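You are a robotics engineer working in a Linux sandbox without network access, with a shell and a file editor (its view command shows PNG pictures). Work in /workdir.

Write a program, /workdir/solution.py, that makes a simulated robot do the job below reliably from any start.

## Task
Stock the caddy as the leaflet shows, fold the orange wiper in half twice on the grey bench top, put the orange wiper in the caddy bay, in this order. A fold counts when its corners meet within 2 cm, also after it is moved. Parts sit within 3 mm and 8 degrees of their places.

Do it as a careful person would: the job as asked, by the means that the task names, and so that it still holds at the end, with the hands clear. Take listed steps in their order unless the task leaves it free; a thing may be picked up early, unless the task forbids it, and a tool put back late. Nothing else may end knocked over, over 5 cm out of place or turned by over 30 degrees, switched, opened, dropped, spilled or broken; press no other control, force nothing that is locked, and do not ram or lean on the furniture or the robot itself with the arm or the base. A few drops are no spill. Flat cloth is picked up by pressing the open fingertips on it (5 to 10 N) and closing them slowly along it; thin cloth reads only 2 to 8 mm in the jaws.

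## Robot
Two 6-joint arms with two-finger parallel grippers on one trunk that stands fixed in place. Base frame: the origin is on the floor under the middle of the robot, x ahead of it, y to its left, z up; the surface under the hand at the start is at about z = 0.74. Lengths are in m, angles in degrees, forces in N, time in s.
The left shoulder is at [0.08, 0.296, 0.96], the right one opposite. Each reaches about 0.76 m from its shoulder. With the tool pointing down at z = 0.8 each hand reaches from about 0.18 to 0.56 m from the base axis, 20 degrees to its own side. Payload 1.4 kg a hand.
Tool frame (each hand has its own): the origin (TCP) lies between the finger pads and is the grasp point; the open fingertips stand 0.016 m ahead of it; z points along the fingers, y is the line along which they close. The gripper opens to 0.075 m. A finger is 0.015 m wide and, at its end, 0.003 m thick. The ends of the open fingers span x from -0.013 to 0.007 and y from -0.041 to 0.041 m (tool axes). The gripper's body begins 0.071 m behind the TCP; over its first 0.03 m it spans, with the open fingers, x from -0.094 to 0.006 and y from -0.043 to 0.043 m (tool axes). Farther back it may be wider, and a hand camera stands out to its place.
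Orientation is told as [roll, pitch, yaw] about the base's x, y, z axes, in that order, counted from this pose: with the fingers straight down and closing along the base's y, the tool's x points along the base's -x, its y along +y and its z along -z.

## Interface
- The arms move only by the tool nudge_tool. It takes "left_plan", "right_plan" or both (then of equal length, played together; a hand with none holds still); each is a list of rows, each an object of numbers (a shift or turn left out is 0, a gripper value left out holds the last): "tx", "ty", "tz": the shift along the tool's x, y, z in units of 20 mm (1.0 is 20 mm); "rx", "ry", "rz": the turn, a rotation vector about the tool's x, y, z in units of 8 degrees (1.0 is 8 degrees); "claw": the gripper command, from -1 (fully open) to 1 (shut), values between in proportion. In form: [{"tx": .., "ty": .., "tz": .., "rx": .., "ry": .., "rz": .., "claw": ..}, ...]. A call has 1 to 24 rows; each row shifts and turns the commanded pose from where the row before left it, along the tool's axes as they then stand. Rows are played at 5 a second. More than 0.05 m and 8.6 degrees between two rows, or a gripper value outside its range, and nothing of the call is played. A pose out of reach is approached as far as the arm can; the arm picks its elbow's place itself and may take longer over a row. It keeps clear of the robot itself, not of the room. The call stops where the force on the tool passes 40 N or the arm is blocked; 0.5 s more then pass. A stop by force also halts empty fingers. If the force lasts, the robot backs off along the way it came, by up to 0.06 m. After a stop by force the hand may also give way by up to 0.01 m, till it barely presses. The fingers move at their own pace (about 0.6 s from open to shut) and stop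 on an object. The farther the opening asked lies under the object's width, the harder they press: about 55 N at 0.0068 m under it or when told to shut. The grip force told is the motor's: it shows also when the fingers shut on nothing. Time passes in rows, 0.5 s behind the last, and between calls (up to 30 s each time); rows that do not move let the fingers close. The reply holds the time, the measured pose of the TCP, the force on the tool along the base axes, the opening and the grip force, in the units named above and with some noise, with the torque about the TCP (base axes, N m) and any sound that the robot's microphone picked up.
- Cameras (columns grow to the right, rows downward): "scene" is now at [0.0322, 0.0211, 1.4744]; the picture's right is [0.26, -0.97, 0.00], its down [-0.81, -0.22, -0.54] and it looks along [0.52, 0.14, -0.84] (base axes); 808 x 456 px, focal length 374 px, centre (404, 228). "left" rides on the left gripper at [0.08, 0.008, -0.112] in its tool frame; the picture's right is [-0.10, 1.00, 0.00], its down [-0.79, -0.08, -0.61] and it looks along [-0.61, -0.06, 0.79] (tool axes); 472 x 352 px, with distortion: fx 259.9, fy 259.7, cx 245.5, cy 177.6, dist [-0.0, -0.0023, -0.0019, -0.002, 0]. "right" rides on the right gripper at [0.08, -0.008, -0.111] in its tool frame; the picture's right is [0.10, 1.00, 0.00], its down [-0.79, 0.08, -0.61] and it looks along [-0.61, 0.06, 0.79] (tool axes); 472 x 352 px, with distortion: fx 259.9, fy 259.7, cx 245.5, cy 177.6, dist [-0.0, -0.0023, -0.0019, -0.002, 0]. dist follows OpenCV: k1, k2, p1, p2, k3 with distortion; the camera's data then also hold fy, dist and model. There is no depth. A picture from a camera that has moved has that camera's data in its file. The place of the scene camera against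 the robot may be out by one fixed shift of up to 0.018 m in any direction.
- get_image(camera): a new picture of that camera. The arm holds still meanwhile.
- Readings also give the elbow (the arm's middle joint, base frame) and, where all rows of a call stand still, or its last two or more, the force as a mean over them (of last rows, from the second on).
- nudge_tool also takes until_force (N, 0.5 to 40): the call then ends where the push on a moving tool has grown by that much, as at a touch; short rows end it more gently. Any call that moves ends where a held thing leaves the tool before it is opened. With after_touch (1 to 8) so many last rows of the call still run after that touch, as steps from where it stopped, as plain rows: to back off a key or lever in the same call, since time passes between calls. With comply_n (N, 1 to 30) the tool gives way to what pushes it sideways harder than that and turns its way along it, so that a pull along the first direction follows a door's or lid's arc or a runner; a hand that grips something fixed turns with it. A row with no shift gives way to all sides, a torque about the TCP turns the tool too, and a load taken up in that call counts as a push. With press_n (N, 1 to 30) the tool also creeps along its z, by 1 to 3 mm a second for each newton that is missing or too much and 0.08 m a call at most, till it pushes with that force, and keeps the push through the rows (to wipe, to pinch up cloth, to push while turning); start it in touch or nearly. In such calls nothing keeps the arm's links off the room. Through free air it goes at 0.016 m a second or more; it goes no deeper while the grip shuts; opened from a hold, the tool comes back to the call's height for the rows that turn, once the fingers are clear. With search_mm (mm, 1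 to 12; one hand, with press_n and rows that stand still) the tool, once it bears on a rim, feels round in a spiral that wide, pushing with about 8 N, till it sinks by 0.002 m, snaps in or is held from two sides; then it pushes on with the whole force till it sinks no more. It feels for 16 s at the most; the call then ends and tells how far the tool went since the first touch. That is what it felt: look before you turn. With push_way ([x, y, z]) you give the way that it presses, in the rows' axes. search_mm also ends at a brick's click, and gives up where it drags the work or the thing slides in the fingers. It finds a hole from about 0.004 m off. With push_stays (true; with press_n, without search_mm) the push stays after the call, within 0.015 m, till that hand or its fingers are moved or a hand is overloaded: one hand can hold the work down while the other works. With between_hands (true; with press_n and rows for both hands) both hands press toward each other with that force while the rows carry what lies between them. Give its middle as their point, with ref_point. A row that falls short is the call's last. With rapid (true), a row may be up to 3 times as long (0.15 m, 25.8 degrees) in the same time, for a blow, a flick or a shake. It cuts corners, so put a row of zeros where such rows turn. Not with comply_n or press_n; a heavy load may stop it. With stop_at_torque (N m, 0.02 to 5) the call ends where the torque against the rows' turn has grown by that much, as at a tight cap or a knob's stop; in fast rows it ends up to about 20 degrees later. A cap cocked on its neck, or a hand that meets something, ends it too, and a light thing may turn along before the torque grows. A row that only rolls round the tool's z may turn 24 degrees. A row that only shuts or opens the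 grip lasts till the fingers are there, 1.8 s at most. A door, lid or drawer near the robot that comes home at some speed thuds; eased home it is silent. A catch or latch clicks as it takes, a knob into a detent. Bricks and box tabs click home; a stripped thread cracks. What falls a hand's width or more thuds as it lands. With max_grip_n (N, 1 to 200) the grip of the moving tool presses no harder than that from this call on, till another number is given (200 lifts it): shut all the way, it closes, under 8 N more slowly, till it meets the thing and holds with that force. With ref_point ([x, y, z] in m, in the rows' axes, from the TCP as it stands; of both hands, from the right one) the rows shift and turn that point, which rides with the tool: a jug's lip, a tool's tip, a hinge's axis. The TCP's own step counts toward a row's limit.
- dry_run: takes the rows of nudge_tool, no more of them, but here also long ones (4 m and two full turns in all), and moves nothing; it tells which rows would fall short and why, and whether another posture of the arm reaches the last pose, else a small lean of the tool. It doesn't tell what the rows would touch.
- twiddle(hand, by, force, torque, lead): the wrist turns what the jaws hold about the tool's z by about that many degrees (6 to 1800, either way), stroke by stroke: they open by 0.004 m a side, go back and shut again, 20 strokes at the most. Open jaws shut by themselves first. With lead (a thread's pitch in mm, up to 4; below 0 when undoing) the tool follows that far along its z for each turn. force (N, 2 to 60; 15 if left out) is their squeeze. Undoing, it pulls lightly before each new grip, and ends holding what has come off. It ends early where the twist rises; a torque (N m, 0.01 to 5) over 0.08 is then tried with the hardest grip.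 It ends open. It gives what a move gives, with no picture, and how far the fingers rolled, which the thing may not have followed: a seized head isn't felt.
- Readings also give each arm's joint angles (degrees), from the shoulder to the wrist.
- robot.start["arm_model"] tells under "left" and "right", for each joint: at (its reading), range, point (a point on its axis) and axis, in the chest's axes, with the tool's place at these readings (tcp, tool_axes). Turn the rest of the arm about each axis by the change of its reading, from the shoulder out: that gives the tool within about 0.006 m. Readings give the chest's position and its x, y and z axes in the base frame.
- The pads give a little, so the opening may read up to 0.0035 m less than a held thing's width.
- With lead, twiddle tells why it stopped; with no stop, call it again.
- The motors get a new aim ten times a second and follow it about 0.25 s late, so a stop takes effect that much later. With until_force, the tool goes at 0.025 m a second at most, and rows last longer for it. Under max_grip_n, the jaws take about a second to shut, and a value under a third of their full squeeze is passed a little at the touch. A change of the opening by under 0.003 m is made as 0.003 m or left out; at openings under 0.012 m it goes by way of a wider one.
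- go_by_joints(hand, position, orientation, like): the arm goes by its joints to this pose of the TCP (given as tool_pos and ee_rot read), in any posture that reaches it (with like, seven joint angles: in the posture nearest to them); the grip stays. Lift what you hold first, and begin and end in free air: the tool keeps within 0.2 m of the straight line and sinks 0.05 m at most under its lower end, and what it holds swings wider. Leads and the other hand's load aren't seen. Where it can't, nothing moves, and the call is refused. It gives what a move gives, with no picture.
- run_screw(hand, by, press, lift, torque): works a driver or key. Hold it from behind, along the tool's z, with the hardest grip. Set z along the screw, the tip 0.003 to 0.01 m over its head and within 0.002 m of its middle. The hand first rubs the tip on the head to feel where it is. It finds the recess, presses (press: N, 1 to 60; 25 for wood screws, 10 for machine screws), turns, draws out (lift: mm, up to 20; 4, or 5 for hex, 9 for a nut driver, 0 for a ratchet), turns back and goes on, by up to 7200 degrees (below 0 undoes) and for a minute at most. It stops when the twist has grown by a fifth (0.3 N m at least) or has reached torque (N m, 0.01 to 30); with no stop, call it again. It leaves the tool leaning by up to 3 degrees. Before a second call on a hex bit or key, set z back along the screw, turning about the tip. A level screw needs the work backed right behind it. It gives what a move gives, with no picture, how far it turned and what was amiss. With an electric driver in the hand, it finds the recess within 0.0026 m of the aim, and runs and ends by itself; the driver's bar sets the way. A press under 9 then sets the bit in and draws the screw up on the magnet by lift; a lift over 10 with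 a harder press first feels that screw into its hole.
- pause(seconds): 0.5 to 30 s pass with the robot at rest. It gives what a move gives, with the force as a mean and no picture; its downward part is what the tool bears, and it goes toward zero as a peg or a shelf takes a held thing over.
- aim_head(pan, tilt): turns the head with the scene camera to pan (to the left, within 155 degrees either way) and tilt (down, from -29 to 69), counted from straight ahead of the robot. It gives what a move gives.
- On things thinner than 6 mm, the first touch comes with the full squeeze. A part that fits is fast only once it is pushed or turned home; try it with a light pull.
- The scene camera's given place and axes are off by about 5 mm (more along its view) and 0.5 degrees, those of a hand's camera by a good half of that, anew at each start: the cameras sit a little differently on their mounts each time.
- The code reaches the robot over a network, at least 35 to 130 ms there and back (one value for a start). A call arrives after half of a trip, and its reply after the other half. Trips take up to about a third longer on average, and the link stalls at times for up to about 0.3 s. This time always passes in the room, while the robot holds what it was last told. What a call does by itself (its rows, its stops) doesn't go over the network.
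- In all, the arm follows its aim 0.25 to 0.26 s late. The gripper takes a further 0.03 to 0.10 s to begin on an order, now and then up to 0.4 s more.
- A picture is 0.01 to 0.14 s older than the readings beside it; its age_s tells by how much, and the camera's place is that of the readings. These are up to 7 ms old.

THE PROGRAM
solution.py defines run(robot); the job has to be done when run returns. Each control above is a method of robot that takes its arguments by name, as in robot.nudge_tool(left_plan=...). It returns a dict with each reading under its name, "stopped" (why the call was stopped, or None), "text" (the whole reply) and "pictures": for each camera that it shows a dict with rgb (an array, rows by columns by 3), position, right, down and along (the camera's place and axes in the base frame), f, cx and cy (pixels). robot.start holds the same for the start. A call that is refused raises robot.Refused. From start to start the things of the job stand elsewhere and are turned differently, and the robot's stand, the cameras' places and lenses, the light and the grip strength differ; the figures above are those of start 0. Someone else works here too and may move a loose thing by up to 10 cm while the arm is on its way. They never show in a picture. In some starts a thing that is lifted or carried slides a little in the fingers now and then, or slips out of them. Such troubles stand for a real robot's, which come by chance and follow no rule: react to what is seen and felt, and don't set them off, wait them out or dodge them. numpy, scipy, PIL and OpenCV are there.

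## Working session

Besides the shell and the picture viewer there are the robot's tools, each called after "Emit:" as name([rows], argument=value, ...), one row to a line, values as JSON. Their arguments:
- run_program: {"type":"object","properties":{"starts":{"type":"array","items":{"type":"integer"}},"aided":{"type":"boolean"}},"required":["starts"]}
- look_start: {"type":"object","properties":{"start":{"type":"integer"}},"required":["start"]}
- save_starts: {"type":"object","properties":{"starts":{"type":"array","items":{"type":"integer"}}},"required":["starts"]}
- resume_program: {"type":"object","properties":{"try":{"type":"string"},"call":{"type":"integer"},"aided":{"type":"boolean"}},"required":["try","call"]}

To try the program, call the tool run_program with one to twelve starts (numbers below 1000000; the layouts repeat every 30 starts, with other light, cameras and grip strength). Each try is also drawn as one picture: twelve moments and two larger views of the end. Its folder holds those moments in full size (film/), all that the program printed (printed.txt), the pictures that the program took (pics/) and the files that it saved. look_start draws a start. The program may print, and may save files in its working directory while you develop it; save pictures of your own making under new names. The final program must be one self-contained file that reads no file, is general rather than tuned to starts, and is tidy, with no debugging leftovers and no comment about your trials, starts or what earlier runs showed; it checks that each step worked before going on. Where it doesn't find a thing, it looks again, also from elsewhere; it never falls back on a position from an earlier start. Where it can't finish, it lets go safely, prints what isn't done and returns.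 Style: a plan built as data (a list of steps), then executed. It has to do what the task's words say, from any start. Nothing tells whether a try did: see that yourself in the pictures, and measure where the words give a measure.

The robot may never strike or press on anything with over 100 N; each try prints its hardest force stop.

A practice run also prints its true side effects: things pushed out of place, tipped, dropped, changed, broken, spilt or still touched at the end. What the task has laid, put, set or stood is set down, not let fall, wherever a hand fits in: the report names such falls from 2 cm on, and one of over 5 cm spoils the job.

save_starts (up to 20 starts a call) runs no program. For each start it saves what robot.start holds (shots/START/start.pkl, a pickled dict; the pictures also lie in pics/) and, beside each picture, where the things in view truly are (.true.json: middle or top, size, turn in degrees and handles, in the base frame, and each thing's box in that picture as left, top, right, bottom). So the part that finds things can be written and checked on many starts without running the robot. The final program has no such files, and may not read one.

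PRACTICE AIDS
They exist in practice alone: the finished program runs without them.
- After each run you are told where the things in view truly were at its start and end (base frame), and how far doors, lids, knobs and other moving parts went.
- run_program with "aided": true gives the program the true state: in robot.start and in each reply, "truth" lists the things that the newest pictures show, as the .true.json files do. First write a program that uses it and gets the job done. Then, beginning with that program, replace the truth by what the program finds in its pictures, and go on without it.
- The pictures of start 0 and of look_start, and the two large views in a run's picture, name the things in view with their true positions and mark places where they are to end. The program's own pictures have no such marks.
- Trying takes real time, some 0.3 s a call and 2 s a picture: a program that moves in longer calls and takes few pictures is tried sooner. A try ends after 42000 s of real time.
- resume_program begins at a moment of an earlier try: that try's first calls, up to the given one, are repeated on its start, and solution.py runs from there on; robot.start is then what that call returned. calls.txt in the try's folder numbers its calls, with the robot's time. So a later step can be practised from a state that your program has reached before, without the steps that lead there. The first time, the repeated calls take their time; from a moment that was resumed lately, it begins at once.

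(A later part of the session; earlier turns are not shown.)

```bash
cd /workdir/dev; cat > fit4.py <<'E'
from lib import *
import glob,pickle,sys
def jac(h,q):
    P=pose_at(h,q); J=[]
    for j in range(6):
        d=np.zeros(6); d[j]=0.01; Q=pose_at(h,q+d)
        J.append(np.r_[Q[:3,3]-P[:3,3],Rotation.from_matrix(Q[:3,:3]@P[:3,:3].T).as_rotvec()]/np.radians(0.01))
    return np.array(J).T
import matplotlib; matplotlib.use('Agg'); import matplotlib.pyplot as plt
fig,ax=plt.subplots(4,6,figsize=(16,9)); row=0
for run in ('037_start25','037_start10'):
    d=pickle.load(open(glob.glob(f'../runs/{run}/s*_log.pkl')[0],'rb')); log=d['log']
    if row==0: print(log[5]['reply'].keys()); print(log[5]['reply']['text'])
    for h in ('right','left'):
        qc=np.array([joints_at(h,l['cmd'][h]) for l in log]); q=np.array([joints_at(h,l['read'][h]) for l in log]); tag=np.array([l['tag'] for l in log])
        Wr=np.array([np.r_[l['reply'].get(f'{h}_mean force',l['reply'][f'{h}_contact_force']),l['reply'][f'{h}_ft_torque']] for l in log])
        tau=np.array([jac(h,a).T@w for a,w in zip(q,Wr)]); e=qc-q; dq=np.diff(q,axis=0,prepend=q[:1])
        for j in range(6):
            m=tag=='free'
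            ax[row,j].scatter(np.clip(dq[m,j],-2,2),e[m,j],s=8,c=np.arange(len(q))[m]); ax[row,j].set_title(f'{run[4:]} {h} j{j+1}',fontsize=8)
        if h=='right':
            for i in np.flatnonzero(np.isin(tag,['near','down','side','up']))[:22 if row else 44:2]: print(tag[i],np.round((log[i]['read'][h][:3,3])*1e3,1),'e',np.round(e[i],2),'tau',np.round(tau[i],2),'F',Wr[i,:3])
        row+=1
plt.tight_layout(); plt.savefig('../view/v.png',dpi=80)
E
python3 fit4.py
```

```text
Traceback (most recent call last):
  File "/workdir/dev/fit4.py", line 9, in <module>
    import matplotlib; matplotlib.use('Agg'); import matplotlib.pyplot as plt
    ^^^^^^^^^^^^^^^^^
ModuleNotFoundError: No module named 'matplotlib'
```

View /workdir/view/v.png

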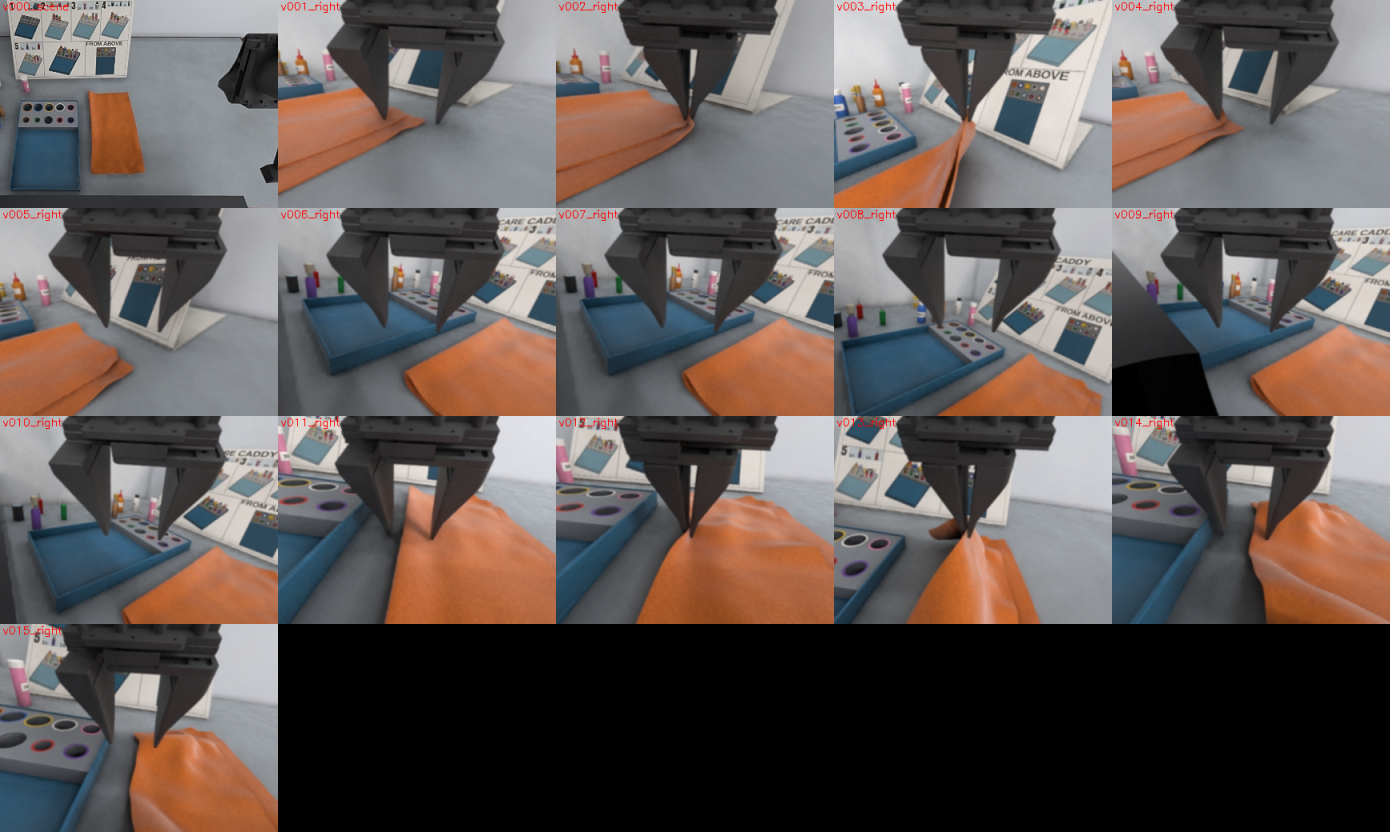

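```bash
cd /workdir/dev; python3 - <<'E'
s=open('fit4.py').read()
s=s.replace("import matplotlib; matplotlib.use('Agg'); import matplotlib.pyplot as plt\nfig,ax=plt.subplots(4,6,figsize=(16,9)); row=0","""im=np.full((4*170,6*200,3),255,np.uint8); row=0
def sc(r,c,x,y,t):
    ox,oy=c*200+100,r*170+85; cv2.line(im,(ox-90,oy),(ox+90,oy),(200,)*3); cv2.line(im,(ox,oy-80),(ox,oy+80),(200,)*3); cv2.putText(im,t,(ox-95,oy-70),0,0.35,(0,0,0))
    for k,(a,b) in enumerate(zip(x,y)): cv2.circle(im,(int(ox+a*45),int(oy-b*50)),2,(255,0,0) if k<26 else (0,0,255),-1)""")
s=s.replace("ax[row,j].scatter(np.clip(dq[m,j],-2,2),e[m,j],s=8,c=np.arange(len(q))[m]); ax[row,j].set_title(f'{run[4:]} {h} j{j+1}',fontsize=8)","sc(row,j,np.clip(dq[m,j],-2,2),e[m,j],f'{run[4:]} {h} j{j+1}')")
s=s.replace("plt.tight_layout(); plt.savefig('../view/v.png',dpi=80)","cv2.imwrite('../view/v.png',im)")
open('fit4.py','w').write(s)
E
python3 fit4.py | cut -c1-200
```

```text
dict_keys(['stopped', 'text', 'time', 'left_tool_pos', 'left_ee_rot', 'left_contact_force', 'left_mean force', 'left_ft_torque', 'left_opening', 'left_grip_force', 'left_joint angles', 'left_elbow', '
time: 11.6
left_tool_pos: [0.3589, 0.1005, 0.9314]
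left_ee_rot: [0.2, -5.2, -30.6]
left_contact_force: [0.3, 0.7, -0.2]
left_mean force: [-0.76, 0.34, -0.36]
left_ft_torque: [-0.02, 0.0, -0.02]
left_opening: 0.0751
left_grip_force: 0.1
left_joint angles: [33.6, 24.7, 0.0, 84.7, 65.3, 90.5, 2.9]
left_elbow: [0.1691, 0.2281, 1.2001]
right_tool_pos: [0.3601, -0.4178, 0.8612]
right_ee_rot: [0.2, -5.6, -9.9]
right_contact_force: [-0.9, 0.9, 0.0]
right_mean force: [-0.91, 0.32, -0.34]
right_ft_torque: [0.01, 0.0, -0.02]
right_opening: 0.0751
right_grip_force: 0.1
right_joint angles: [-20.6, 20.5, 0.0, 107.3, 46.8, 88.8, -10.7]
right_elbow: [0.165, -0.3401, 1.207]
left joints allow a turn about the tool's z of: [120.0, -120.0]
right joints allow a turn about the tool's z of: [130.0, -110.0]
chest position: [-0.0001, 0.0003, 0.9599]
chest axes: [[1.0, 0.0, 0.0], [0.0, 1.0, 0.0], [0.0, 0.0, 1.0]]
head pan, tilt: [0.0, 56.9]
near [ 363.  -421.5  768.7] e [-0.04  0.42  0.46 -0.33 -0.2  -0.05] tau [ 0.05 -0.04  0.06  0.07 -0.02 -0.  ] F [-0.2  0.2  0.3]
down [ 361.6 -421.   760.6] e [-0.04  0.59  0.12 -0.27 -0.22 -0.05] tau [ 0.   -0.03  0.16  0.15 -0.02  0.02] F [-0.51  0.24  0.49]
down [ 362.8 -421.2  756.4] e [-0.12  1.1   0.42 -0.96 -0.31 -0.13] tau [-0.01 -1.16 -0.44  0.21  0.11  0.03] F [-0.4   0.23  4.14]
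down [ 362.8 -421.1  755.7] e [-0.15  2.23  0.71 -2.47 -0.32 -0.06] tau [ 0.02 -2.64 -0.86  0.61  0.21  0.04] F [-1.34  0.74  9.76]
down [ 362.6 -421.2  754.7] e [-0.13  3.29  1.01 -4.03 -0.37 -0.14] tau [ 0.38 -4.05 -1.44  0.82  0.17  0.09] F [-1.3   1.94 14.67]
side [ 364.  -418.3  754.3] e [ 0.35  2.69  2.01 -4.25 -2.12  0.35] tau [-0.33 -4.05 -2.03  0.37  0.47 -0.02] F [-0.24 -0.79 13.51]
side [ 364.3 -416.6  754.8] e [ 1.42  2.58  2.43 -4.13 -3.17  1.52] tau [-1.48 -4.77 -2.67  0.28  0.69 -0.25] F [-0.53 -4.73 15.7 ]
up [ 364.7 -415.3  756. ] e [ 1.45  2.14  2.26 -3.05 -4.6   1.86] tau [-1.94 -4.22 -2.51  0.07  1.04 -0.36] F [-0.73 -6.24 13.45]
up [ 364.7 -415.2  757.2] e [ 1.42  1.26  1.63 -1.13 -4.64  1.82] tau [-1.84 -2.73 -1.96 -0.26  0.99 -0.34] F [-0.15 -6.16  7.94]
up [ 366.9 -401.9  756.5] e [ 0.4   0.05  1.14  0.3  -2.25  0.98] tau [-0.59 -1.07 -1.05 -0.32  0.32 -0.13] F [ 0.94 -2.32  2.53]
up [ 361.8 -393.   758.7] e [ 0.13 -0.8   0.68  0.08 -0.48  0.33] tau [-0.02 -0.07 -0.37 -0.26 -0.01  0.01] F [ 1.02 -0.31 -0.45]
near [ 503.5 -452.8  771.3] e [ 0.24  0.58  0.43 -0.14  0.22  0.38] tau [-0.51 -0.33 -0.14  0.01  0.18 -0.02] F [-0.5 -0.9  0.9]
down [ 503.8 -452.7  763.8] e [ 0.21  0.63  0.49 -0.26  0.21  0.36] tau [-0.01 -0.19 -0.12 -0.03  0.01 -0.02] F [ 0.   -0.07  0.43]
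down [ 503.9 -453.   762.7] e [ 0.24  1.66  0.55 -1.25  0.2   0.4 ] tau [-0.12 -2.39 -0.72  0.11  0.12 -0.08] F [-2.58  0.55  6.62]
down [ 503.8 -452.9  761.8] e [ 0.23  2.76  0.59 -2.39  0.2   0.39] tau [-0.31 -3.73 -1.19  0.09  0.12 -0.09] F [-3.89  0.49 10.13]
down [ 504.  -452.8  760.9] e [ 0.21  3.83  0.67 -3.55  0.19  0.37] tau [-0.36 -5.04 -1.26  0.37  0.16 -0.1 ] F [-6.35  1.23 14.3 ]
side [ 504.2 -450.5  761.7] e [ 0.97  3.58  1.28 -3.54 -0.68  1.33] tau [-1.07 -5.92 -1.64  0.33  0.26 -0.18] F [-7.36 -0.33 16.59]
side [ 504.2 -447.9  762.6] e [ 1.27  3.56  1.05 -2.43 -2.92  1.78] tau [-1.71 -5.47 -1.77  0.07  0.69 -0.26] F [-6.35 -2.01 14.91]
up [ 504.1 -446.9  763.5] e [ 1.48  2.91  1.13 -1.59 -4.02  1.99] tau [-1.83 -4.71 -1.42  0.1   0.77 -0.28] F [-6.1  -2.37 12.98]
up [ 504.3 -447.   764.3] e [ 1.49  1.74  1.14 -0.44 -4.02  2.  ] tau [-2.01 -3.51 -1.4  -0.15  0.83 -0.21] F [-3.71 -3.34  9.12]
up [ 503.8 -446.9  765. ] e [ 1.5   0.7   0.89  0.82 -4.07  1.75] tau [-2.06 -2.03 -1.1  -0.28  0.81 -0.21] F [-1.67 -4.14  4.81]
up [ 506.8 -435.6  765.1] e [ 0.8  -0.29  0.64  1.92 -2.24  0.74] tau [-0.87 -0.76 -0.84 -0.42  0.3  -0.04] F [ 0.8  -2.17  1.05]
near [ 363.  -421.2  768.8] e [-0.14  0.32  0.65 -0.6  -0.36 -0.25] tau [ 0.11  0.16  0.28  0.16 -0.07  0.04] F [-0.4  0.6 -0.1]
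down [ 363.1 -420.8  760.4] e [-0.22  0.22  0.71 -0.65 -0.38 -0.23] tau [ 0.05 -0.06  0.08  0.11 -0.01  0.02] F [-0.23  0.29  0.48]
down [ 362.8 -421.2  755.5] e [-0.13  0.82  0.63 -1.08 -0.36 -0.23] tau [-0.02 -1.06 -0.33  0.28 -0.05 -0.01] F [-0.61  0.11  4.01]
down [ 362.9 -421.   755.2] e [-0.17  2.07  0.83 -2.53 -0.36 -0.27] tau [-0.12 -2.68 -0.88  0.63 -0.03 -0.06] F [-1.57  0.02  9.94]
down [ 362.7 -421.5  755. ] e [-0.09  3.31  1.08 -4.11 -0.37 -0.19] tau [-0.13 -4.05 -1.16  1.11 -0.11 -0.04] F [-2.68  0.44 15.45]
side [ 363.8 -419.2  755. ] e [ 1.01  2.76  2.16 -4.55 -0.95  1.1 ] tau [-0.84 -5.3  -2.29  0.82  0.27 -0.15] F [-1.95 -2.19 18.56]
side [ 363.8 -418.1  756.1] e [ 1.48  2.97  2.13 -3.94 -3.49  1.97] tau [-1.4  -5.09 -2.22  0.75  0.7  -0.29] F [-2.49 -3.91 17.92]
up [ 364.1 -417.   756.4] e [ 1.45  2.26  2.12 -2.92 -5.16  2.15] tau [-1.9  -4.33 -2.12  0.44  1.05 -0.37] F [-2.04 -5.67 14.78]
up [ 364.1 -416.9  756.6] e [ 1.44  1.    1.83 -1.27 -5.14  2.14] tau [-1.87 -2.83 -1.76 -0.03  1.06 -0.36] F [-0.87 -6.01  8.85]
up [ 365.4 -410.5  756.8] e [ 1.02 -0.13  1.44  0.22 -3.91  1.41] tau [-0.88 -1.38 -1.35 -0.42  0.54 -0.16] F [ 1.04 -3.28  3.25]
up [ 359.6 -393.6  757.9] e [ 0.32 -0.85  0.46  0.04 -0.51  0.43] tau [-0.12  0.23 -0.01 -0.1   0.05 -0.02] F [ 0.33 -0.52 -0.98]
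```

View /workdir/view/v.png

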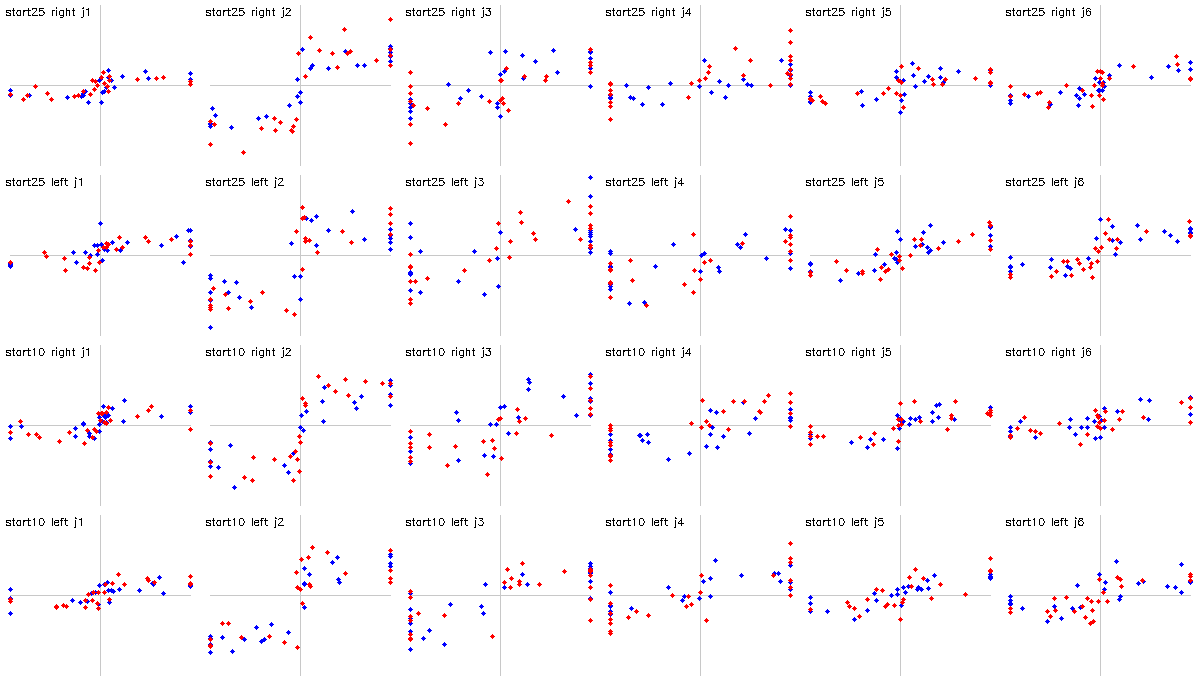

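```bash
cd /workdir/dev; cp src/10_arm.py old_arm.py; grep -n "rig\.\(play\|push\|settle\|lift_off\|sweep\|set_jaws\|swing\|move\|move_together\|take\)\b\|\.command" src/[2-9]*.py mock.py dbg.py | cut -c1-170; python3 - <<'E'
s=open('src/10_arm.py').read()
a=s.index('@dataclass\nclass Arm:'); b=s.index('    def look(self, camera):')
new='''def give_under(hand, angles, force):
    """By how much the joints give way when the fingertips press with a force."""
    tips = [carry(pose_at(hand, angles + turn), FINGER_END) for turn in np.r_[np.zeros((1, 6)), 0.01 * np.eye(6)]]
    return np.degrees((tips[1:] - tips[0]) @ force / np.radians(0.01) / STIFFNESS)


@dataclass
class Arm:
    """What is known of one arm: its readings, its fitted errors and how it is commanded.

    The command lies beyond the aimed joint angles by lag, which overcomes the joints' friction.
    """

    hand: str
    errors: np.ndarray = field(default_factory=lambda: np.zeros(12))
    camera_error: np.ndarray = field(default_factory=lambda: np.eye(4))
    lag: np.ndarray = field(default_factory=lambda: np.zeros(6))
    aim: np.ndarray = None
    command: np.ndarray = None
    read: np.ndarray = None
    angles: np.ndarray = None
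    force: np.ndarray = None
    opening: float = FULL_OPENING
    slack: float = 0.0

    def take(self, reply, way=()):
        """Take over the readings after the arm has come along a way of joint angles."""
        roll, pitch, yaw = reply[f"{self.hand}_ee_rot"]
        self.read = tool_pose(reply[f"{self.hand}_tool_pos"], yaw, -pitch, roll)
        angles = joints_at(self.hand, self.read)
        if self.angles is not None:
            between_ends = [each[0] for each in way if abs(each[0] - angles[0]) > 0.5]
            for change in np.diff([self.angles[0], *between_ends, angles[0]]):
                self.slack = np.clip(self.slack - change, -PLAY, PLAY)
        self.angles = angles
        self.force = np.array(reply.get(f"{self.hand}_mean force", reply[f"{self.hand}_contact_force"]))
        self.opening = reply[f"{self.hand}_opening"]

    def rebase(self, lag, force=np.zeros(3)):
        """Reckon the command anew from the readings."""
        self.aim, self.lag = self.angles, lag
        self.command = pose_at(self.hand, self.angles + lag + give_under(self.hand, self.angles, force))

    def steps(self, poses, forces):
        """For each pose as read: the aim, the lag and the command that presses with a force."""
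        aim, lag = self.aim, self.lag
        for pose, force in zip(poses, forces):
            before, aim = aim, joints_at(self.hand, pose)
            lag = np.clip(lag + 10 * (aim - before), np.minimum(lag, -FRICTION), np.maximum(lag, FRICTION))
            give = 0 if force is None else give_under(self.hand, aim, force)
            yield aim, lag, pose_at(self.hand, aim + lag + give)

    def error_at(self, read):
        return reading_error(self.hand, read, self.errors, self.slack)

    def as_read(self, real):
        read = real
        for _ in range(3):
            read = np.linalg.solve(self.error_at(read), real)
        return read

    @property
    def pose(self):
        return self.error_at(self.read) @ self.read

    @property
    def point(self):
        return self.pose[:3, 3]


def claw_for(opening):
    return float(np.clip(1 - 2 * opening / FULL_OPENING, -1, 1))


def row_between(start, end):
    six = six_of(between(start, end))
    values = np.r_[six[:3] / 0.02, np.degrees(six[3:]) / 8]
    return dict(zip(("tx", "ty", "tz", "rx", "ry", "rz"), values.tolist()))


def spread(starts, goals, step):
    """Equally many evenly spaced poses for several hands, from their starts to their goals."""
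    gaps = np.array([gap(start, goal) for start, goal in zip(starts, goals)])
    count = max(1, int(np.ceil((gaps / [step, min(7.0, 400 * step)]).max() - 1e-6)))
    return [[blend(start, goal, (k + 1) / count) for k in range(count)] for start, goal in zip(starts, goals)]


class Rig:
    """The robot, moved and read in corrected poses."""

    def __init__(self, robot):
        self.robot = robot
        self.arms = {hand: Arm(hand) for hand in SIDE}
        self.scene_error = np.eye(4)
        self.take(robot.start)
        for arm in self.arms.values():
            arm.rebase(arm.lag)

    def take(self, reply, ways=None):
        for hand, arm in self.arms.items():
            arm.take(reply, (ways or {}).get(hand, ()))
        return reply

    def play(self, ways, openings=None, forces=None, rest=0, **options):
        """Take hands through equally many poses as read; tells why it stopped, if it did.

        openings and forces hold, for some of the hands, one value for each pose.
        """
        openings, forces = openings or {}, forces or {}
        steps = {hand: list(self.arms[hand].steps(way, forces.get(hand, [None] * len(way)))) for hand, way in ways.items()}
        plans, lasts = {hand: [] for hand in ways}, [self.arms[hand].command for hand in ways]
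        for index, commands in enumerate(zip(*([command for _, _, command in each] for each in steps.values()))):
            for hand, last, poses in zip(ways, lasts, spread(lasts, commands, 0.048)):
                jaws = {"claw": claw_for(openings[hand][index])} if hand in openings else {}
                plans[hand] += [{**row_between(*pair), **jaws} for pair in zip([last] + poses, poses)]
            lasts = commands
        before = {hand: self.arms[hand].angles for hand in ways}
        total = len(next(iter(plans.values()))) + rest
        for part in np.array_split(np.arange(total), -(-total // 24)):
            rows = {f"{hand}_plan": [(plan + [{}] * rest)[k] for k in part] for hand, plan in plans.items()}
            reply = self.robot.nudge_tool(**rows, **options)
            if reply["stopped"]:
                break
        self.take(reply, {hand: [aim for aim, _, _ in each] for hand, each in steps.items() if not reply["stopped"]})
        for hand, each in steps.items():
            arm = self.arms[hand]
            arm.aim, arm.lag, arm.command = each[-1]
            dbg_move(self, hand, reply, options)  #dbg
            if reply["stopped"]:
                arm.rebase(np.zeros(6), -arm.force)
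            elif hand not in forces:
                moved = (np.abs(arm.angles - before[hand]) > 0.1) & (np.abs(arm.lag) >= FRICTION)
                stuck = np.clip(joints_at(hand, arm.command) - arm.angles, -1.6 * FRICTION, 1.6 * FRICTION)
                arm.rebase(np.where(moved, np.clip(arm.lag, -FRICTION, FRICTION), stuck))
        return reply["stopped"]

    def glide(self, ways, step=0.04, opening=None, **options):
        """Take hands through equally many poses as read, in steps of a length."""
        fine = {hand: [pose_at(hand, self.arms[hand].aim)] for hand in ways}
        for goals in zip(*ways.values()):
            for hand, poses in zip(ways, spread([each[-1] for each in fine.values()], goals, step)):
                fine[hand] += poses
        openings = {hand: [opening] * len(poses) for hand, poses in fine.items() if opening is not None}
        return self.play({hand: poses[1:] for hand, poses in fine.items()}, openings, **options)

    def move(self, ways, **options):
        return self.glide({hand: [self.arms[hand].as_read(pose) for pose in way] for hand, way in ways.items()},
                          **options)

    def shift(self, shifts, **options):
        return self.move({hand: [shifted(self.arms[hand].pose, by)] for hand, by in shifts.items()}, **options)

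    def settle(self, poses, within=0.001, tries=3, **options):
        """Move hands to poses, and again where they have come to rest beside them."""
        for _ in range(tries):
            off = {hand: [pose] for hand, pose in poses.items()
                   if (np.array(gap(self.arms[hand].pose, pose)) > (within, 0.7)).any()}
            if off:
                self.move(off, **options)

    def press(self, ways, forces, openings=None, **options):
        """Take hands through poses in touch with something, one row each, while they press with forces."""
        return self.play({hand: [self.arms[hand].as_read(pose) for pose in way] for hand, way in ways.items()},
                         openings, forces, **options)

    def swing(self, goals, **options):
        """Take hands to poses by turning their joints evenly, never sinking below both ends."""
        ways = {}
        for hand, goal in goals.items():
            arm = self.arms[hand]
            last = arm.as_read(goal)
            way = [pose_at(hand, arm.aim + share * (joints_at(hand, last) - arm.aim)) for share in (0.25, 0.5, 0.75)]
            floor = min(lowest_of(arm.read), lowest_of(last))
            ways[hand] = [shifted(pose, UP * max(0, floor - lowest_of(pose))) for pose in way] + [last]
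        return self.glide(ways, **options)

'''
s=s[:a]+new+s[b:]
s=s.replace("PLAY = 0.16\n","PLAY = 0.16\n# For each joint: the angle that its friction makes it trail by, and its stiffness in N m per radian.\nFRICTION = np.array([0.22, 0.68, 0.52, 0.25, 0.24, 0.28])\nSTIFFNESS = np.array([80.0, 80.0, 80.0, 11.0, 11.0, 10.0])\n")
open('src/10_arm.py','w').write(s)
s=open('src/40_room.py').read(); s=s.replace('rig.move_together(','rig.move('); open('src/40_room.py','w').write(s)
s=open('dbg.py').read()
s=s.replace("'lag',np.round((arm.command[:3,3]-arm.read[:3,3])*1e3,1),round(gap(arm.command,arm.read)[1],1),","'off',np.round((arm.read[:3,3]-pose_at(hand,arm.aim)[:3,3])*1e3,1),np.round(arm.angles-arm.aim,2),")
open('dbg.py','w').write(s)
E
cat mock.py; grep -n "def calibrate" -A32 src/30_deck.py
```

```text
src/40_room.py:105:    stopped = rig.move_together({hand: tracks[hand][1:] for hand in wishes}, **options)
src/60_wiper.py:200:    rig.move_together({hand: [pose] for hand, pose in above.items()}, step=0.02)
src/60_wiper.py:201:    rig.settle(above, within=0.0015, tries=3)
src/60_wiper.py:203:        rig.push(hand, -0.03 * UP, step=0.005, until_force=3)
src/60_wiper.py:219:            if not rig.sweep({hand: np.zeros(3)}, arm.opening, 0, press_n=8, push_way=(-arm.read[2, :3]).tolist()):
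src/60_wiper.py:223:    rig.lift_off(holds, 0.045)
src/60_wiper.py:266:        rig.play({hand: [shifted(arm.command, 0.006 * SIDE[hand] * way)] for hand, arm in rig.arms.items()}, rest=2)
src/60_wiper.py:289:    rig.play({hand: [rig.arms[hand].command] for hand in hands}, opening=opening, rest=1)
mock.py:6:        for h,a in s.arms.items(): a.read=a.command=park_pose(h); a.force=np.zeros(3); a.opening=0.003
mock.py:9:            for h,g in zip(ways,goals): s.arms[h].read=s.arms[h].command=g
mock.py:13:        for h,p in poses.items(): s.arms[h].read=s.arms[h].command=p
dbg.py:10:    print(f'c{_D.calls} t{reply["time"]}',hand,'at',arm.point,'lag',np.round((arm.command[:3,3]-arm.read[:3,3])*1e3,1),round(gap(arm.command,arm.read)[1],1),'F'
dbg.py:37:        rig.swing({h:park_pose(h) for h in SIDE}); rig.take(robot.aim_head(pan=0,tilt=57))
from lib import *
import lib
class MockRig(Rig):
    def __init__(s):
        s.arms={h:Arm(h) for h in SIDE}; s.log=[]
        for h,a in s.arms.items(): a.read=a.command=park_pose(h); a.force=np.zeros(3); a.opening=0.003
    def play(s,ways,opening=None,**k):
        for goals in zip(*ways.values()):
            for h,g in zip(ways,goals): s.arms[h].read=s.arms[h].command=g
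            s.log.append({h:a.read for h,a in s.arms.items()})
    def look(s,c): pass
    def put(s,poses):
        for h,p in poses.items(): s.arms[h].read=s.arms[h].command=p
def desc(p):
    z=p[:3,2]; return f"tip{np.round(tip_of(p),2)} hd{heading_of(-p[:3,0]):.0f} tilt{np.degrees(np.arccos(-z[2])):.0f}>{heading_of(z):.0f}"
def report(rig,room,every=3):
    for i,l in enumerate(rig.log):
        b={h:balls_at(h,p,0.01) for h,p in l.items()}
        if i%every==0 or i==len(rig.log)-1: print(i,'|'.join(desc(p)+f" sp{solve_arm(h,p[:3,3],p[:3,:3])[1]:.3f} cl{room.clearance(b[h]):.3f}" for h,p in l.items()),f"gap{balls_apart(*b.values()):.3f}")
    rig.log=[]
lib.W=lambda *a:None
265:def calibrate(rig, room):
266-    """Show the deck to both hands' cameras and fit the arms; returns the caddy's pose."""
267-    sightings = {}
268-    for hand in SIDE:
269-        sightings[hand] = []
270-        for pose in deck_viewpoints(room, hand):
271-            travel(rig, room, {hand: pose}, height=BENCH_Z + 0.2, rest=1)
272-            sighting = sight_deck(rig.look(hand), room.caddy, search=50)
273-            if sighting and sighting.marks > 100:
274-                sightings[hand].append(sighting)
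275-        travel(rig, room, {hand: park_pose(hand)}, height=BENCH_Z + 0.2)
276-        if len(sightings[hand]) < 6:
277-            raise Trouble(f"the {hand} hand's camera does not find the caddy's deck")
278-    return fit_arms(rig, sightings, room.caddy)
279-
280-
```

```bash
cd /workdir/dev; python3 - <<'E'
s=open('src/10_arm.py').read()
s=s.replace("def spread(starts, goals, step):","def spread(starts, goals, step, turn):").replace("[step, min(7.0, 400 * step)]","[step, turn]")
s=s.replace("spread(lasts, commands, 0.048)","spread(lasts, commands, 0.049, 8.5)").replace("goals, step)):","goals, step, min(7.0, 400 * step))):").replace("step=0.04, opening","step=0.038, opening")
open('src/10_arm.py','w').write(s)
E
cat > c14lib.py <<'E'
def scoop_pose(room,h,edge,inward,inset,outside,roll,z=WIPER_Z,lean=None):
    way=level(inward); opening=inset+outside
    opts=[(c,p,hd) for hd in (inward-90,inward+90) for c,p in pinch_poses(room,h,Pinch(at_height(edge+way*(inset-outside)/2,z),hd,opening))]
    c,pose,hd=min(opts,key=lambda t:t[0]+(0 if lean is None else abs(np.degrees(np.arcsin(-t[1][2,0]))-lean))); sgn=np.sign(level(hd+90)@way)
    tip=tip_of(pose); R=Rotation.from_rotvec(level(hd)*roll*sgn,degrees=True).as_matrix()
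    return pose_of(tip)@pose_of(np.zeros(3),R)@pose_of(-tip)@pose
def touch(rig,poses,N):
    rig.settle({h:shifted(p,0.007*UP) for h,p in poses.items()},within=0.0012,step=0.02)
    for h,p in poses.items(): dbg('hover',h,np.round((tips(rig)[h]-tip_of(p))*1e3,1))
    rig.press({h:[shifted(p,z*UP) for z in (0.004,0.001,0,0)] for h,p in poses.items()},{h:[-f*N*UP for f in (0,0,0.5,1)] for h in poses},rest=2)
    for h,p in poses.items(): dbg('touch',h,np.round((tips(rig)[h]-tip_of(p))*1e3,1),rig.arms[h].force)
    return {h:shifted(p,UP*(tips(rig)[h]-tip_of(p))[2]) for h,p in poses.items()}
def scoop(rig,room,h,edge,inward,inset,outside,roll,N,mu,lean=None,lift=0.06):
    arm=rig.arms[h]; way=level(inward); w0=inset+outside; pose=scoop_pose(room,h,edge,inward,inset,outside,roll,lean=lean)
    travel(rig,room,{h:shifted(pose,0.02*UP)},opening=w0); pose=touch(rig,{h:pose},N)[h]; rig.look(h); t0=tip_of(pose)
    ws=np.linspace(w0,0,int(w0/0.0035)+1)[1:]
    for part in np.array_split(ws,3):
        st=rig.press({h:[shifted(pose,way*(w0-w)/2) for w in part]},{h:[N*(-UP+way*mu*min(1,2*w/w0)) for w in part]},{h:part},rest=2)
        d=tips(rig)[h]-t0; dbg('closing',arm.opening,'pin',round(1e3*(d@way-(w0-arm.opening)/2),1),'side',round(1e3*np.cross(way,d)[2],1),'z',round(1e3*d[2],1),'roll',round(np.degrees(np.arcsin(abs(arm.pose[2,1]))),1),arm.force,st); rig.look(h)
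    W('scooped'); at=shifted(pose,way*w0/2)
    rig.move({h:[shifted(at,0.01*UP),shifted(at,lift*UP+way*lift*0.6)]},step=0.02); rig.look(h); dbg('lifted',arm.opening,tips(rig)[h]); W('lifted')
    return at
def unscoop(rig,room,h,at,inward,w0,N):
    way=level(inward)
    if N:
        at=touch(rig,{h:at},N)[h]; ws=np.linspace(0.003,w0,int(w0/0.004))[1:]
        rig.press({h:[shifted(at,-way*w/2) for w in ws]},{h:[N*(-UP-way*0.6*min(1,2*w/w0)) for w in ws]},{h:ws},rest=2)
    else:
        rig.settle({h:shifted(at,0.005*UP)},within=0.0015,step=0.02); rig.move({h:[shifted(at,0.005*UP-way*0.012)]},opening=0.024,rest=2)
    rig.look(h); rig.shift({h:0.04*UP},step=0.02); rig.look(h); W('left')
E
cat c14lib.py > c14.py; cat >> c14.py <<'E'
def run(robot):
    rig,caddy=dev_setup(robot,park=False); room=dev_room(caddy); cx,cy=caddy[:2,3]; h='right'
    travel(rig,room,{k:park_pose(k) for k in SIDE},opening=0.04)
    o=survey(rig,'strip'); T=W(); pair=T[T[:,1]<o.middle[1]].mean(0); sg=np.sign(pair[0]-o.middle[0]); op=-45 if sg>0 else -135; cr=-180-op
    def cor():
        T=W(); T=T[T[:,1]<o.middle[1]]; return at_height(T[(T@level(op)).argmax()],WIPER_Z)
    at=scoop(rig,room,h,cor(),op+180,0.036,0.008,5,4,0.6); unscoop(rig,room,h,at,op+180,0.044,0)
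    at=scoop(rig,room,h,cor(),op+180,0.036,0.008,8,3,0.6); unscoop(rig,room,h,at,op+180,0.044,2)
    c=o.corner_near(o.farthest(cr)); at=scoop(rig,room,h,c,cr+180,0.036,0.008,5,4,0.6); unscoop(rig,room,h,at,cr+180,0.044,0)
E
python3 build.py c14.py 25
```

```text
(no output)
```

Emit:
resume_program(try="025_start25", call=119, aided=true)

```text
start 25: the program ran to its end; ended at 294 s after 66 calls; force stops 0; side effects: none; picture: runs/038_start25/film.png
truly, at the start (base frame, m): oil bottle middle [0.507, 0.265, 0.784], turned -85.0 degrees; spirit bottle middle [0.41, 0.229, 0.778], turned -69.0 degrees; grease pot middle [0.462, 0.385, 0.764], turned 4.0 degrees; polish bottle middle [0.58, 0.252, 0.774], turned -128.0 degrees; swab tube middle [0.555, 0.142, 0.78], turned 46.0 degrees; brass brush middle [0.453, 0.217, 0.781], turned -90.0 degrees; go gauge middle [0.301, 0.254, 0.773], turned -85.0 degrees; loupe middle [0.197, 0.29, 0.761], turned 62.0 degrees; no-go gauge middle [0.254, 0.328, 0.773], turned -67.0 degrees; bristle brush middle [0.225, 0.215, 0.781], turned -93.0 degrees; orange wiper middle [0.373, -0.197, 0.763], its own corners [[0.375, -0.222, 0.741], [0.304, -0.263, 0.741], [0.411, -0.177, 0.748], [0.425, -0.092, 0.741]], 23% lying open; grey bench top top [0.498, -0.16, 0.74], turned -90.0 degrees; caddy bay top [0.298, 0.055, 0.744], turned -90.0 degrees; care caddy middle [0.348, 0.055, 0.752], turned -90.0 degrees; leaflet middle [0.707, -0.02, 0.873], turned -88.0 degrees
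truly, at the end (base frame, m): oil bottle middle [0.507, 0.265, 0.784], turned -85.0 degrees; spirit bottle middle [0.41, 0.229, 0.778], turned -69.0 degrees; grease pot middle [0.462, 0.385, 0.764], turned 4.0 degrees; polish bottle middle [0.58, 0.252, 0.774], turned -128.0 degrees; swab tube middle [0.555, 0.142, 0.78], turned 46.0 degrees; brass brush middle [0.453, 0.217, 0.781], turned -90.0 degrees; go gauge middle [0.301, 0.254, 0.773], turned -85.0 degrees; loupe middle [0.197, 0.29, 0.761], turned 62.0 degrees; no-go gauge middle [0.254, 0.328, 0.773], turned -67.0 degrees; bristle brush middle [0.225, 0.215, 0.781], turned -93.0 degrees; orange wiper middle [0.37, -0.217, 0.744], its own corners [[0.412, -0.063, 0.742], [0.435, -0.07, 0.741], [0.448, -0.348, 0.767], [0.433, -0.351, 0.757]], 51% lying open; grey bench top top [0.498, -0.16, 0.74], turned -90.0 degrees; caddy bay top [0.298, 0.055, 0.744], turned -90.0 degrees; care caddy middle [0.348, 0.055, 0.752], turned -90.0 degrees
```

```bash
cd /workdir/dev; ./L.sh 038_start25 7 0.62
```

```text
[c2 t225.9] strip 0.0442 [([0.308, -0.369], 86, [0.144, 0.304], 0.001), ([0.452, -0.355], 93, [0.256, 0.148], 0.003), ([0.428, -0.066], 108, [0.104, 0.236], 0.001), ([0.279, -0.073], 87, [0.304, 0.128], 0.002)]
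[c2 t225.9] wiper strip [[0.408, -0.057, 0.742], [0.43, -0.064, 0.741], [0.454, -0.354, 0.741], [0.439, -0.351, 0.741]] 0.52 0.757 sides [0.296 0.023 0.291 0.015]
[c2 t225.9] strip fold1 err [0.0231 0.0153] all 0.3005
[c2 t225.9] wiper  [[0.408, -0.057, 0.742], [0.43, -0.064, 0.741], [0.454, -0.354, 0.741], [0.439, -0.351, 0.741]] 0.52 0.757 sides [0.296 0.023 0.291 0.015]
[c2 t225.9] wiper  [[0.408, -0.057, 0.742], [0.43, -0.064, 0.741], [0.454, -0.354, 0.741], [0.439, -0.351, 0.741]] 0.52 0.757 sides [0.296 0.023 0.291 0.015]
[c6 t232.8] hover right [-3.6  0.7  3.6]
[c7 t234.6] touch right [-0.4  1.2 -0.7] [-0.02  0.36  4.69]
[c9 t236.4] closing 0.0281 pin -2.9 side -0.3 z -0.0 roll 5.3 [ 2.56 -1.45  2.59] None
[c11 t238.3] closing 0.014 pin 3.4 side -0.4 z 0.3 roll 6.0 [ 2.3  -1.17  2.77] None
[c13 t240.1] closing 0.0019 pin 0.7 side -0.2 z 0.7 roll 5.3 [ 1.2  -0.7   2.93] None
[c14 t240.1] wiper scooped [[0.408, -0.057, 0.742], [0.432, -0.065, 0.741], [0.428, -0.331, 0.743], [0.429, -0.345, 0.741]] 0.5 0.758 sides [0.289 0.025 0.266 0.014]
[c16 t241.8] lifted 0.0019 [ 0.4036 -0.3029  0.8043]
[c16 t241.8] wiper lifted [[0.408, -0.057, 0.742], [0.432, -0.065, 0.741], [0.404, -0.305, 0.804], [0.434, -0.347, 0.742]] 0.49 0.815 sides [0.291 0.025 0.25  0.081]
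[c23 t247.3] wiper left [[0.408, -0.057, 0.742], [0.432, -0.065, 0.741], [0.453, -0.351, 0.741], [0.436, -0.348, 0.741]] 0.52 0.756 sides [0.292 0.025 0.287 0.017]
[c23 t247.3] wiper  [[0.408, -0.057, 0.742], [0.432, -0.065, 0.741], [0.453, -0.351, 0.741], [0.436, -0.348, 0.741]] 0.52 0.756 sides [0.292 0.025 0.287 0.017]
[c27 t253.0] hover right [-0.5  0.7  6.5]
[c28 t254.8] touch right [1.  0.1 0.2] [-0.98  0.73  4.62]
[c30 t256.7] closing 0.0292 pin -3.7 side -0.9 z -0.1 roll 7.4 [ 1.64 -1.98  2.04] None
[c32 t258.5] closing 0.0143 pin 0.8 side -1.4 z -0.7 roll 7.8 [ 2.26 -1.41  2.85] None
[c34 t260.4] closing 0.0022 pin -1.1 side -1.4 z -0.1 roll 7.9 [ 1.21 -0.93  2.89] None
[c35 t260.4] wiper scooped [[0.408, -0.057, 0.742], [0.432, -0.065, 0.741], [0.436, -0.324, 0.75], [0.422, -0.337, 0.746]] 0.5 0.759 sides [0.28  0.025 0.259 0.02 ]
[c37 t262.1] lifted 0.0022 [ 0.4024 -0.3009  0.8013]
[c37 t262.1] wiper lifted [[0.408, -0.057, 0.742], [0.432, -0.065, 0.741], [0.409, -0.298, 0.808], [0.394, -0.311, 0.804]] 0.46 0.814 sides [0.262 0.025 0.244 0.02 ]
[c40 t265.0] hover right [ 0.9 -1.1  9.8]
[c41 t266.8] touch right [-1.4 -0.1 -0.2] [ 0.01 -0.13  3.8 ]
[c45 t271.0] wiper left [[0.412, -0.062, 0.742], [0.435, -0.07, 0.741], [0.448, -0.341, 0.766], [0.428, -0.343, 0.758]] 0.5 0.767 sides [0.282 0.024 0.272 0.022]
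[c49 t279.2] hover right [ 2.1 -0.   8.5]
[c50 t281.0] touch right [-3.1  0.8 -0.7] [0.8  0.25 4.76]
[c52 t282.9] closing 0.0294 pin -1.1 side 0.5 z -0.2 roll 5.1 [-2.22 -1.62  3.7 ] None
[c54 t284.7] closing 0.0143 pin 0.8 side 0.2 z -0.1 roll 5.3 [-1.78 -0.75  2.3 ] None
[c56 t286.6] closing 0.0027 pin -1.8 side 0.6 z 0.1 roll 4.4 [-1.25 -0.27  3.6 ] None
[c57 t286.6] wiper scooped [[0.412, -0.063, 0.742], [0.435, -0.07, 0.741], [0.446, -0.344, 0.769], [0.431, -0.349, 0.758]] 0.49 0.769 sides [0.287 0.024 0.276 0.019]
[c59 t288.2] lifted 0.0027 [ 0.359  -0.3182  0.8033]
[c59 t288.2] wiper lifted [[0.412, -0.063, 0.742], [0.435, -0.07, 0.741], [0.45, -0.344, 0.766], [0.435, -0.349, 0.758]] 0.46 0.818 sides [0.287 0.024 0.276 0.018]
[c66 t293.6] wiper left [[0.412, -0.063, 0.742], [0.435, -0.07, 0.741], [0.448, -0.348, 0.767], [0.433, -0.351, 0.757]] 0.51 0.767 sides [0.289 0.024 0.28  0.018]
```

View /workdir/view/v.png

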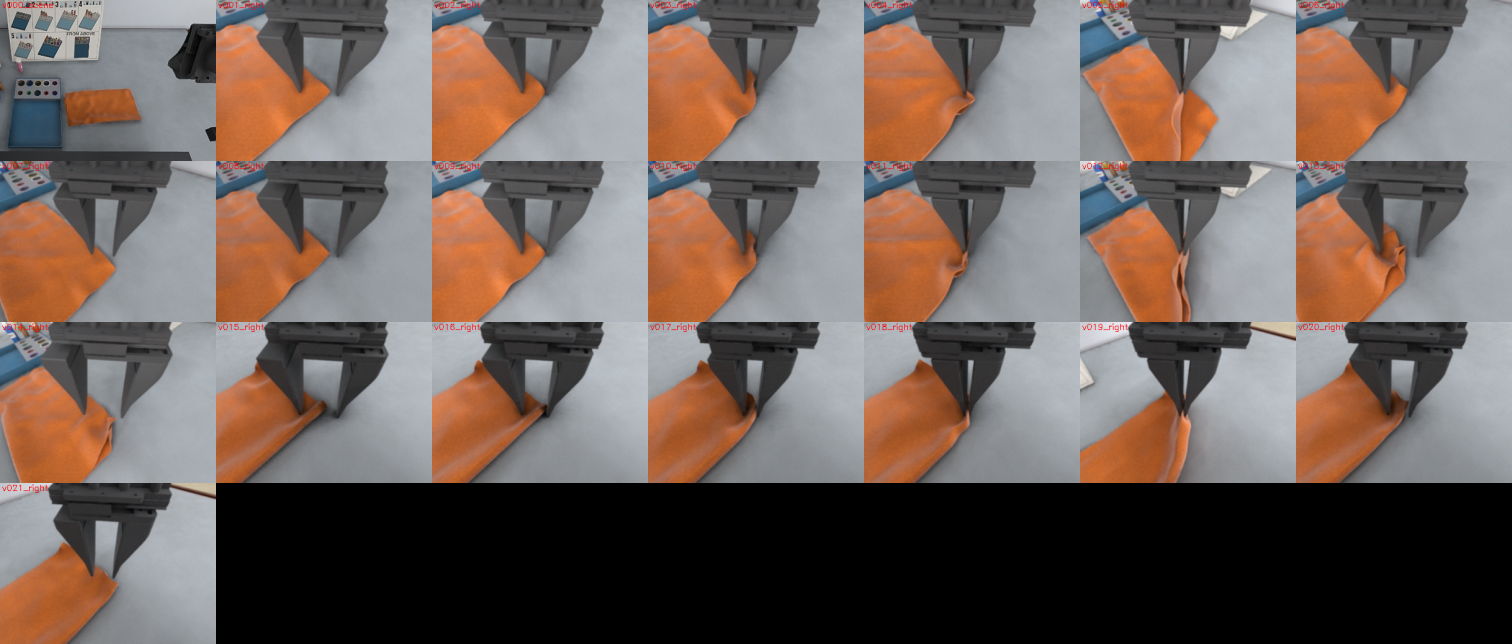

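```bash
cd /workdir/dev; grep right ../runs/038_start25/moves.txt | sed 's/F \[.*//; s/right at//' | grep -v "^c\(9\|11\|13\|30\|32\|34\|52\|54\|56\) " | cut -c1-130 | head -40
```

```text
c1 t225.9  [ 0.2808 -0.2895  1.1468] off [ 0.6 -0.2  7.1] [-0.3  -0.51 -0.42 -0.84 -0.42 -0.49] 
c3 t230.5  [ 0.4429 -0.3457  0.7756] off [-2.3 -0.6 -2.4] [-0.13  0.25  0.24 -0.03 -0.07 -0.11] 
c4 t231.2  [ 0.443  -0.3459  0.764 ] off [-1.8  1.3 -1. ] [ 0.18 -0.07  0.44 -0.2   0.07  0.31] 
c5 t232.0  [ 0.4474 -0.3439  0.7656] off [2.3 1.3 0.6] [ 0.13  0.22 -0.62  0.3  -0.21 -0.14] 
c6 t232.8  [ 0.4415 -0.3443  0.7615] off [-3.8 -1.2 -3.5] [-0.17  0.    1.   -0.77  0.14  0.37] 
c7 t234.6  [ 0.445  -0.3438  0.7572] off [-0.2  1.1 -0.8] [ 0.04  0.15 -0.09  0.13 -0.35 -0.41] 
c15 t241.8  [ 0.4047 -0.3037  0.8202] off [0.6 0.4 3. ] [ 0.11 -0.38 -0.19  0.39  0.04 -0.24] 
c17 t243.2  [ 0.4315 -0.3296  0.7632] off [ 1.9 -2.1  1.1] [-0.29 -0.13 -0.12 -0.15  0.03 -0.24] 
c18 t244.0  [ 0.4274 -0.3292  0.7615] off [-2.1  0.6 -0.8] [ 0.07  0.11  0.1   0.23 -0.    0.2 ] 
c19 t244.8  [ 0.4311 -0.33    0.7634] off [ 1.5 -0.8  1.2] [-0.08  0.11 -0.54  0.46  0.02 -0.31] 
c20 t246.0  [ 0.4435 -0.3382  0.7655] off [ 5.5 -0.2  3.5] [ 0.13 -0.32 -0.49 -0.26  0.3   0.07] 
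c22 t247.3  [ 0.4432 -0.3388  0.8029] off [-0.2 -0.6 -2.7] [-0.12  0.54 -0.23  0.03 -0.08 -0.03] 
c24 t250.7  [ 0.4428 -0.3432  0.7759] off [-1.9 -0.6 -1.9] [-0.26 -0.17  0.79 -0.62 -0.39 -0.28] 
c25 t251.4  [ 0.4477 -0.3429  0.765 ] off [3.3 2.  0.3] [ 0.24  0.01 -0.22 -0.48 -0.08  0.65] 
c26 t252.2  [ 0.4437 -0.3418  0.7651] off [-1.   0.9  0.2] [ 0.12  0.1  -0.16  0.49 -0.09 -0.36] 
c27 t253.0  [ 0.4441 -0.3419  0.7643] off [-0.7 -1.2 -0.5] [-0.18  0.01  0.13 -0.12  0.08  0.36] 
c28 t254.8  [ 0.4462 -0.342   0.758 ] off [1.5 0.5 0.3] [ 0.03 -0.24  0.27 -0.52 -0.18 -0.34] 
c36 t262.1  [ 0.404  -0.3025  0.8171] off [ 0.3 -0.9 -0.9] [-0.11  0.24 -0.13  0.01  0.03 -0.19] 
c38 t263.5  [ 0.4336 -0.3237  0.7675] off [4.4 1.5 2.6] [ 0.16 -0.06 -0.74  0.17 -0.16  0.08] 
c39 t264.3  [ 0.4262 -0.3266  0.7616] off [-2.9  0.5 -3.5] [ 0.07  0.23  0.63 -0.46 -0.03 -0.22] 
c40 t265.0  [ 0.43   -0.3282  0.7679] off [ 0.9 -1.1  2.9] [-0.07 -0.12 -0.52  0.65  0.3   0.46] 
c41 t266.8  [ 0.4282 -0.3267  0.7579] off [-0.7  2.4 -0.1] [ 0.27 -0.44  0.79 -0.65 -0.3  -0.34] 
c42 t269.8  [ 0.4362 -0.3348  0.7598] off [-8.5  8.   1.4] [ 0.54 -0.06  0.09  2.09 -1.37 -0.04] 
c44 t271.0  [ 0.4373 -0.3324  0.7977] off [ 1.1  2.5 -2.1] [ 0.29  0.1   0.26 -0.62 -0.27 -0.24] 
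c46 t276.9  [ 0.3154 -0.3616  0.7784] off [-2.3 -3.   0.4] [-0.6   0.02 -0.15  0.52  0.1  -0.85] 
c47 t277.7  [ 0.3163 -0.3603  0.7649] off [-0.6  1.  -0.2] [ 0.03  0.09 -0.04  0.24 -0.11  0.37] 
c48 t278.5  [ 0.3164 -0.3598  0.7641] off [-0.9  0.4 -0.9] [ 0.04 -0.01  0.31 -0.35  0.05 -0.04] 
c49 t279.2  [ 0.3195 -0.3603  0.7664] off [ 2.3 -0.2  1.5] [ 0.02 -0.12 -0.36  0.21 -0.17 -0.04] 
c50 t281.0  [ 0.3142 -0.3592  0.7572] off [-3.3  0.1 -0.7] [-0.13 -0.26  0.71 -0.31  0.2   0.21] 
c58 t288.2  [ 0.3587 -0.3198  0.8192] off [ 0.5 -0.8  2.2] [ 0.03 -0.68  0.27 -0.16  0.32  0.18] 
c60 t289.7  [ 0.3297 -0.3435  0.7603] off [-3.4 -0.5 -2. ] [-0.23  0.13  0.54 -0.34  0.06 -0.2 ] 
c61 t290.4  [ 0.3342 -0.3446  0.7642] off [ 1.4 -0.   2. ] [ 0.01 -0.08 -0.53  0.69 -0.13 -0.08] 
c62 t291.2  [ 0.3327 -0.3452  0.7606] off [-0.1 -0.5 -1.5] [ 0.04 -0.    0.48 -0.87  0.3   0.21] 
c63 t292.4  [ 0.3243 -0.3514  0.7622] off [-0.   1.5 -0.1] [ 0.17  0.09 -0.05  0.1  -0.24 -0.07] 
c65 t293.6  [ 0.3269 -0.3524  0.8036] off [ 2.7 -0.8  1.5] [ 0.01 -0.04 -0.43  0.1  -0.02  0.  ] 
```

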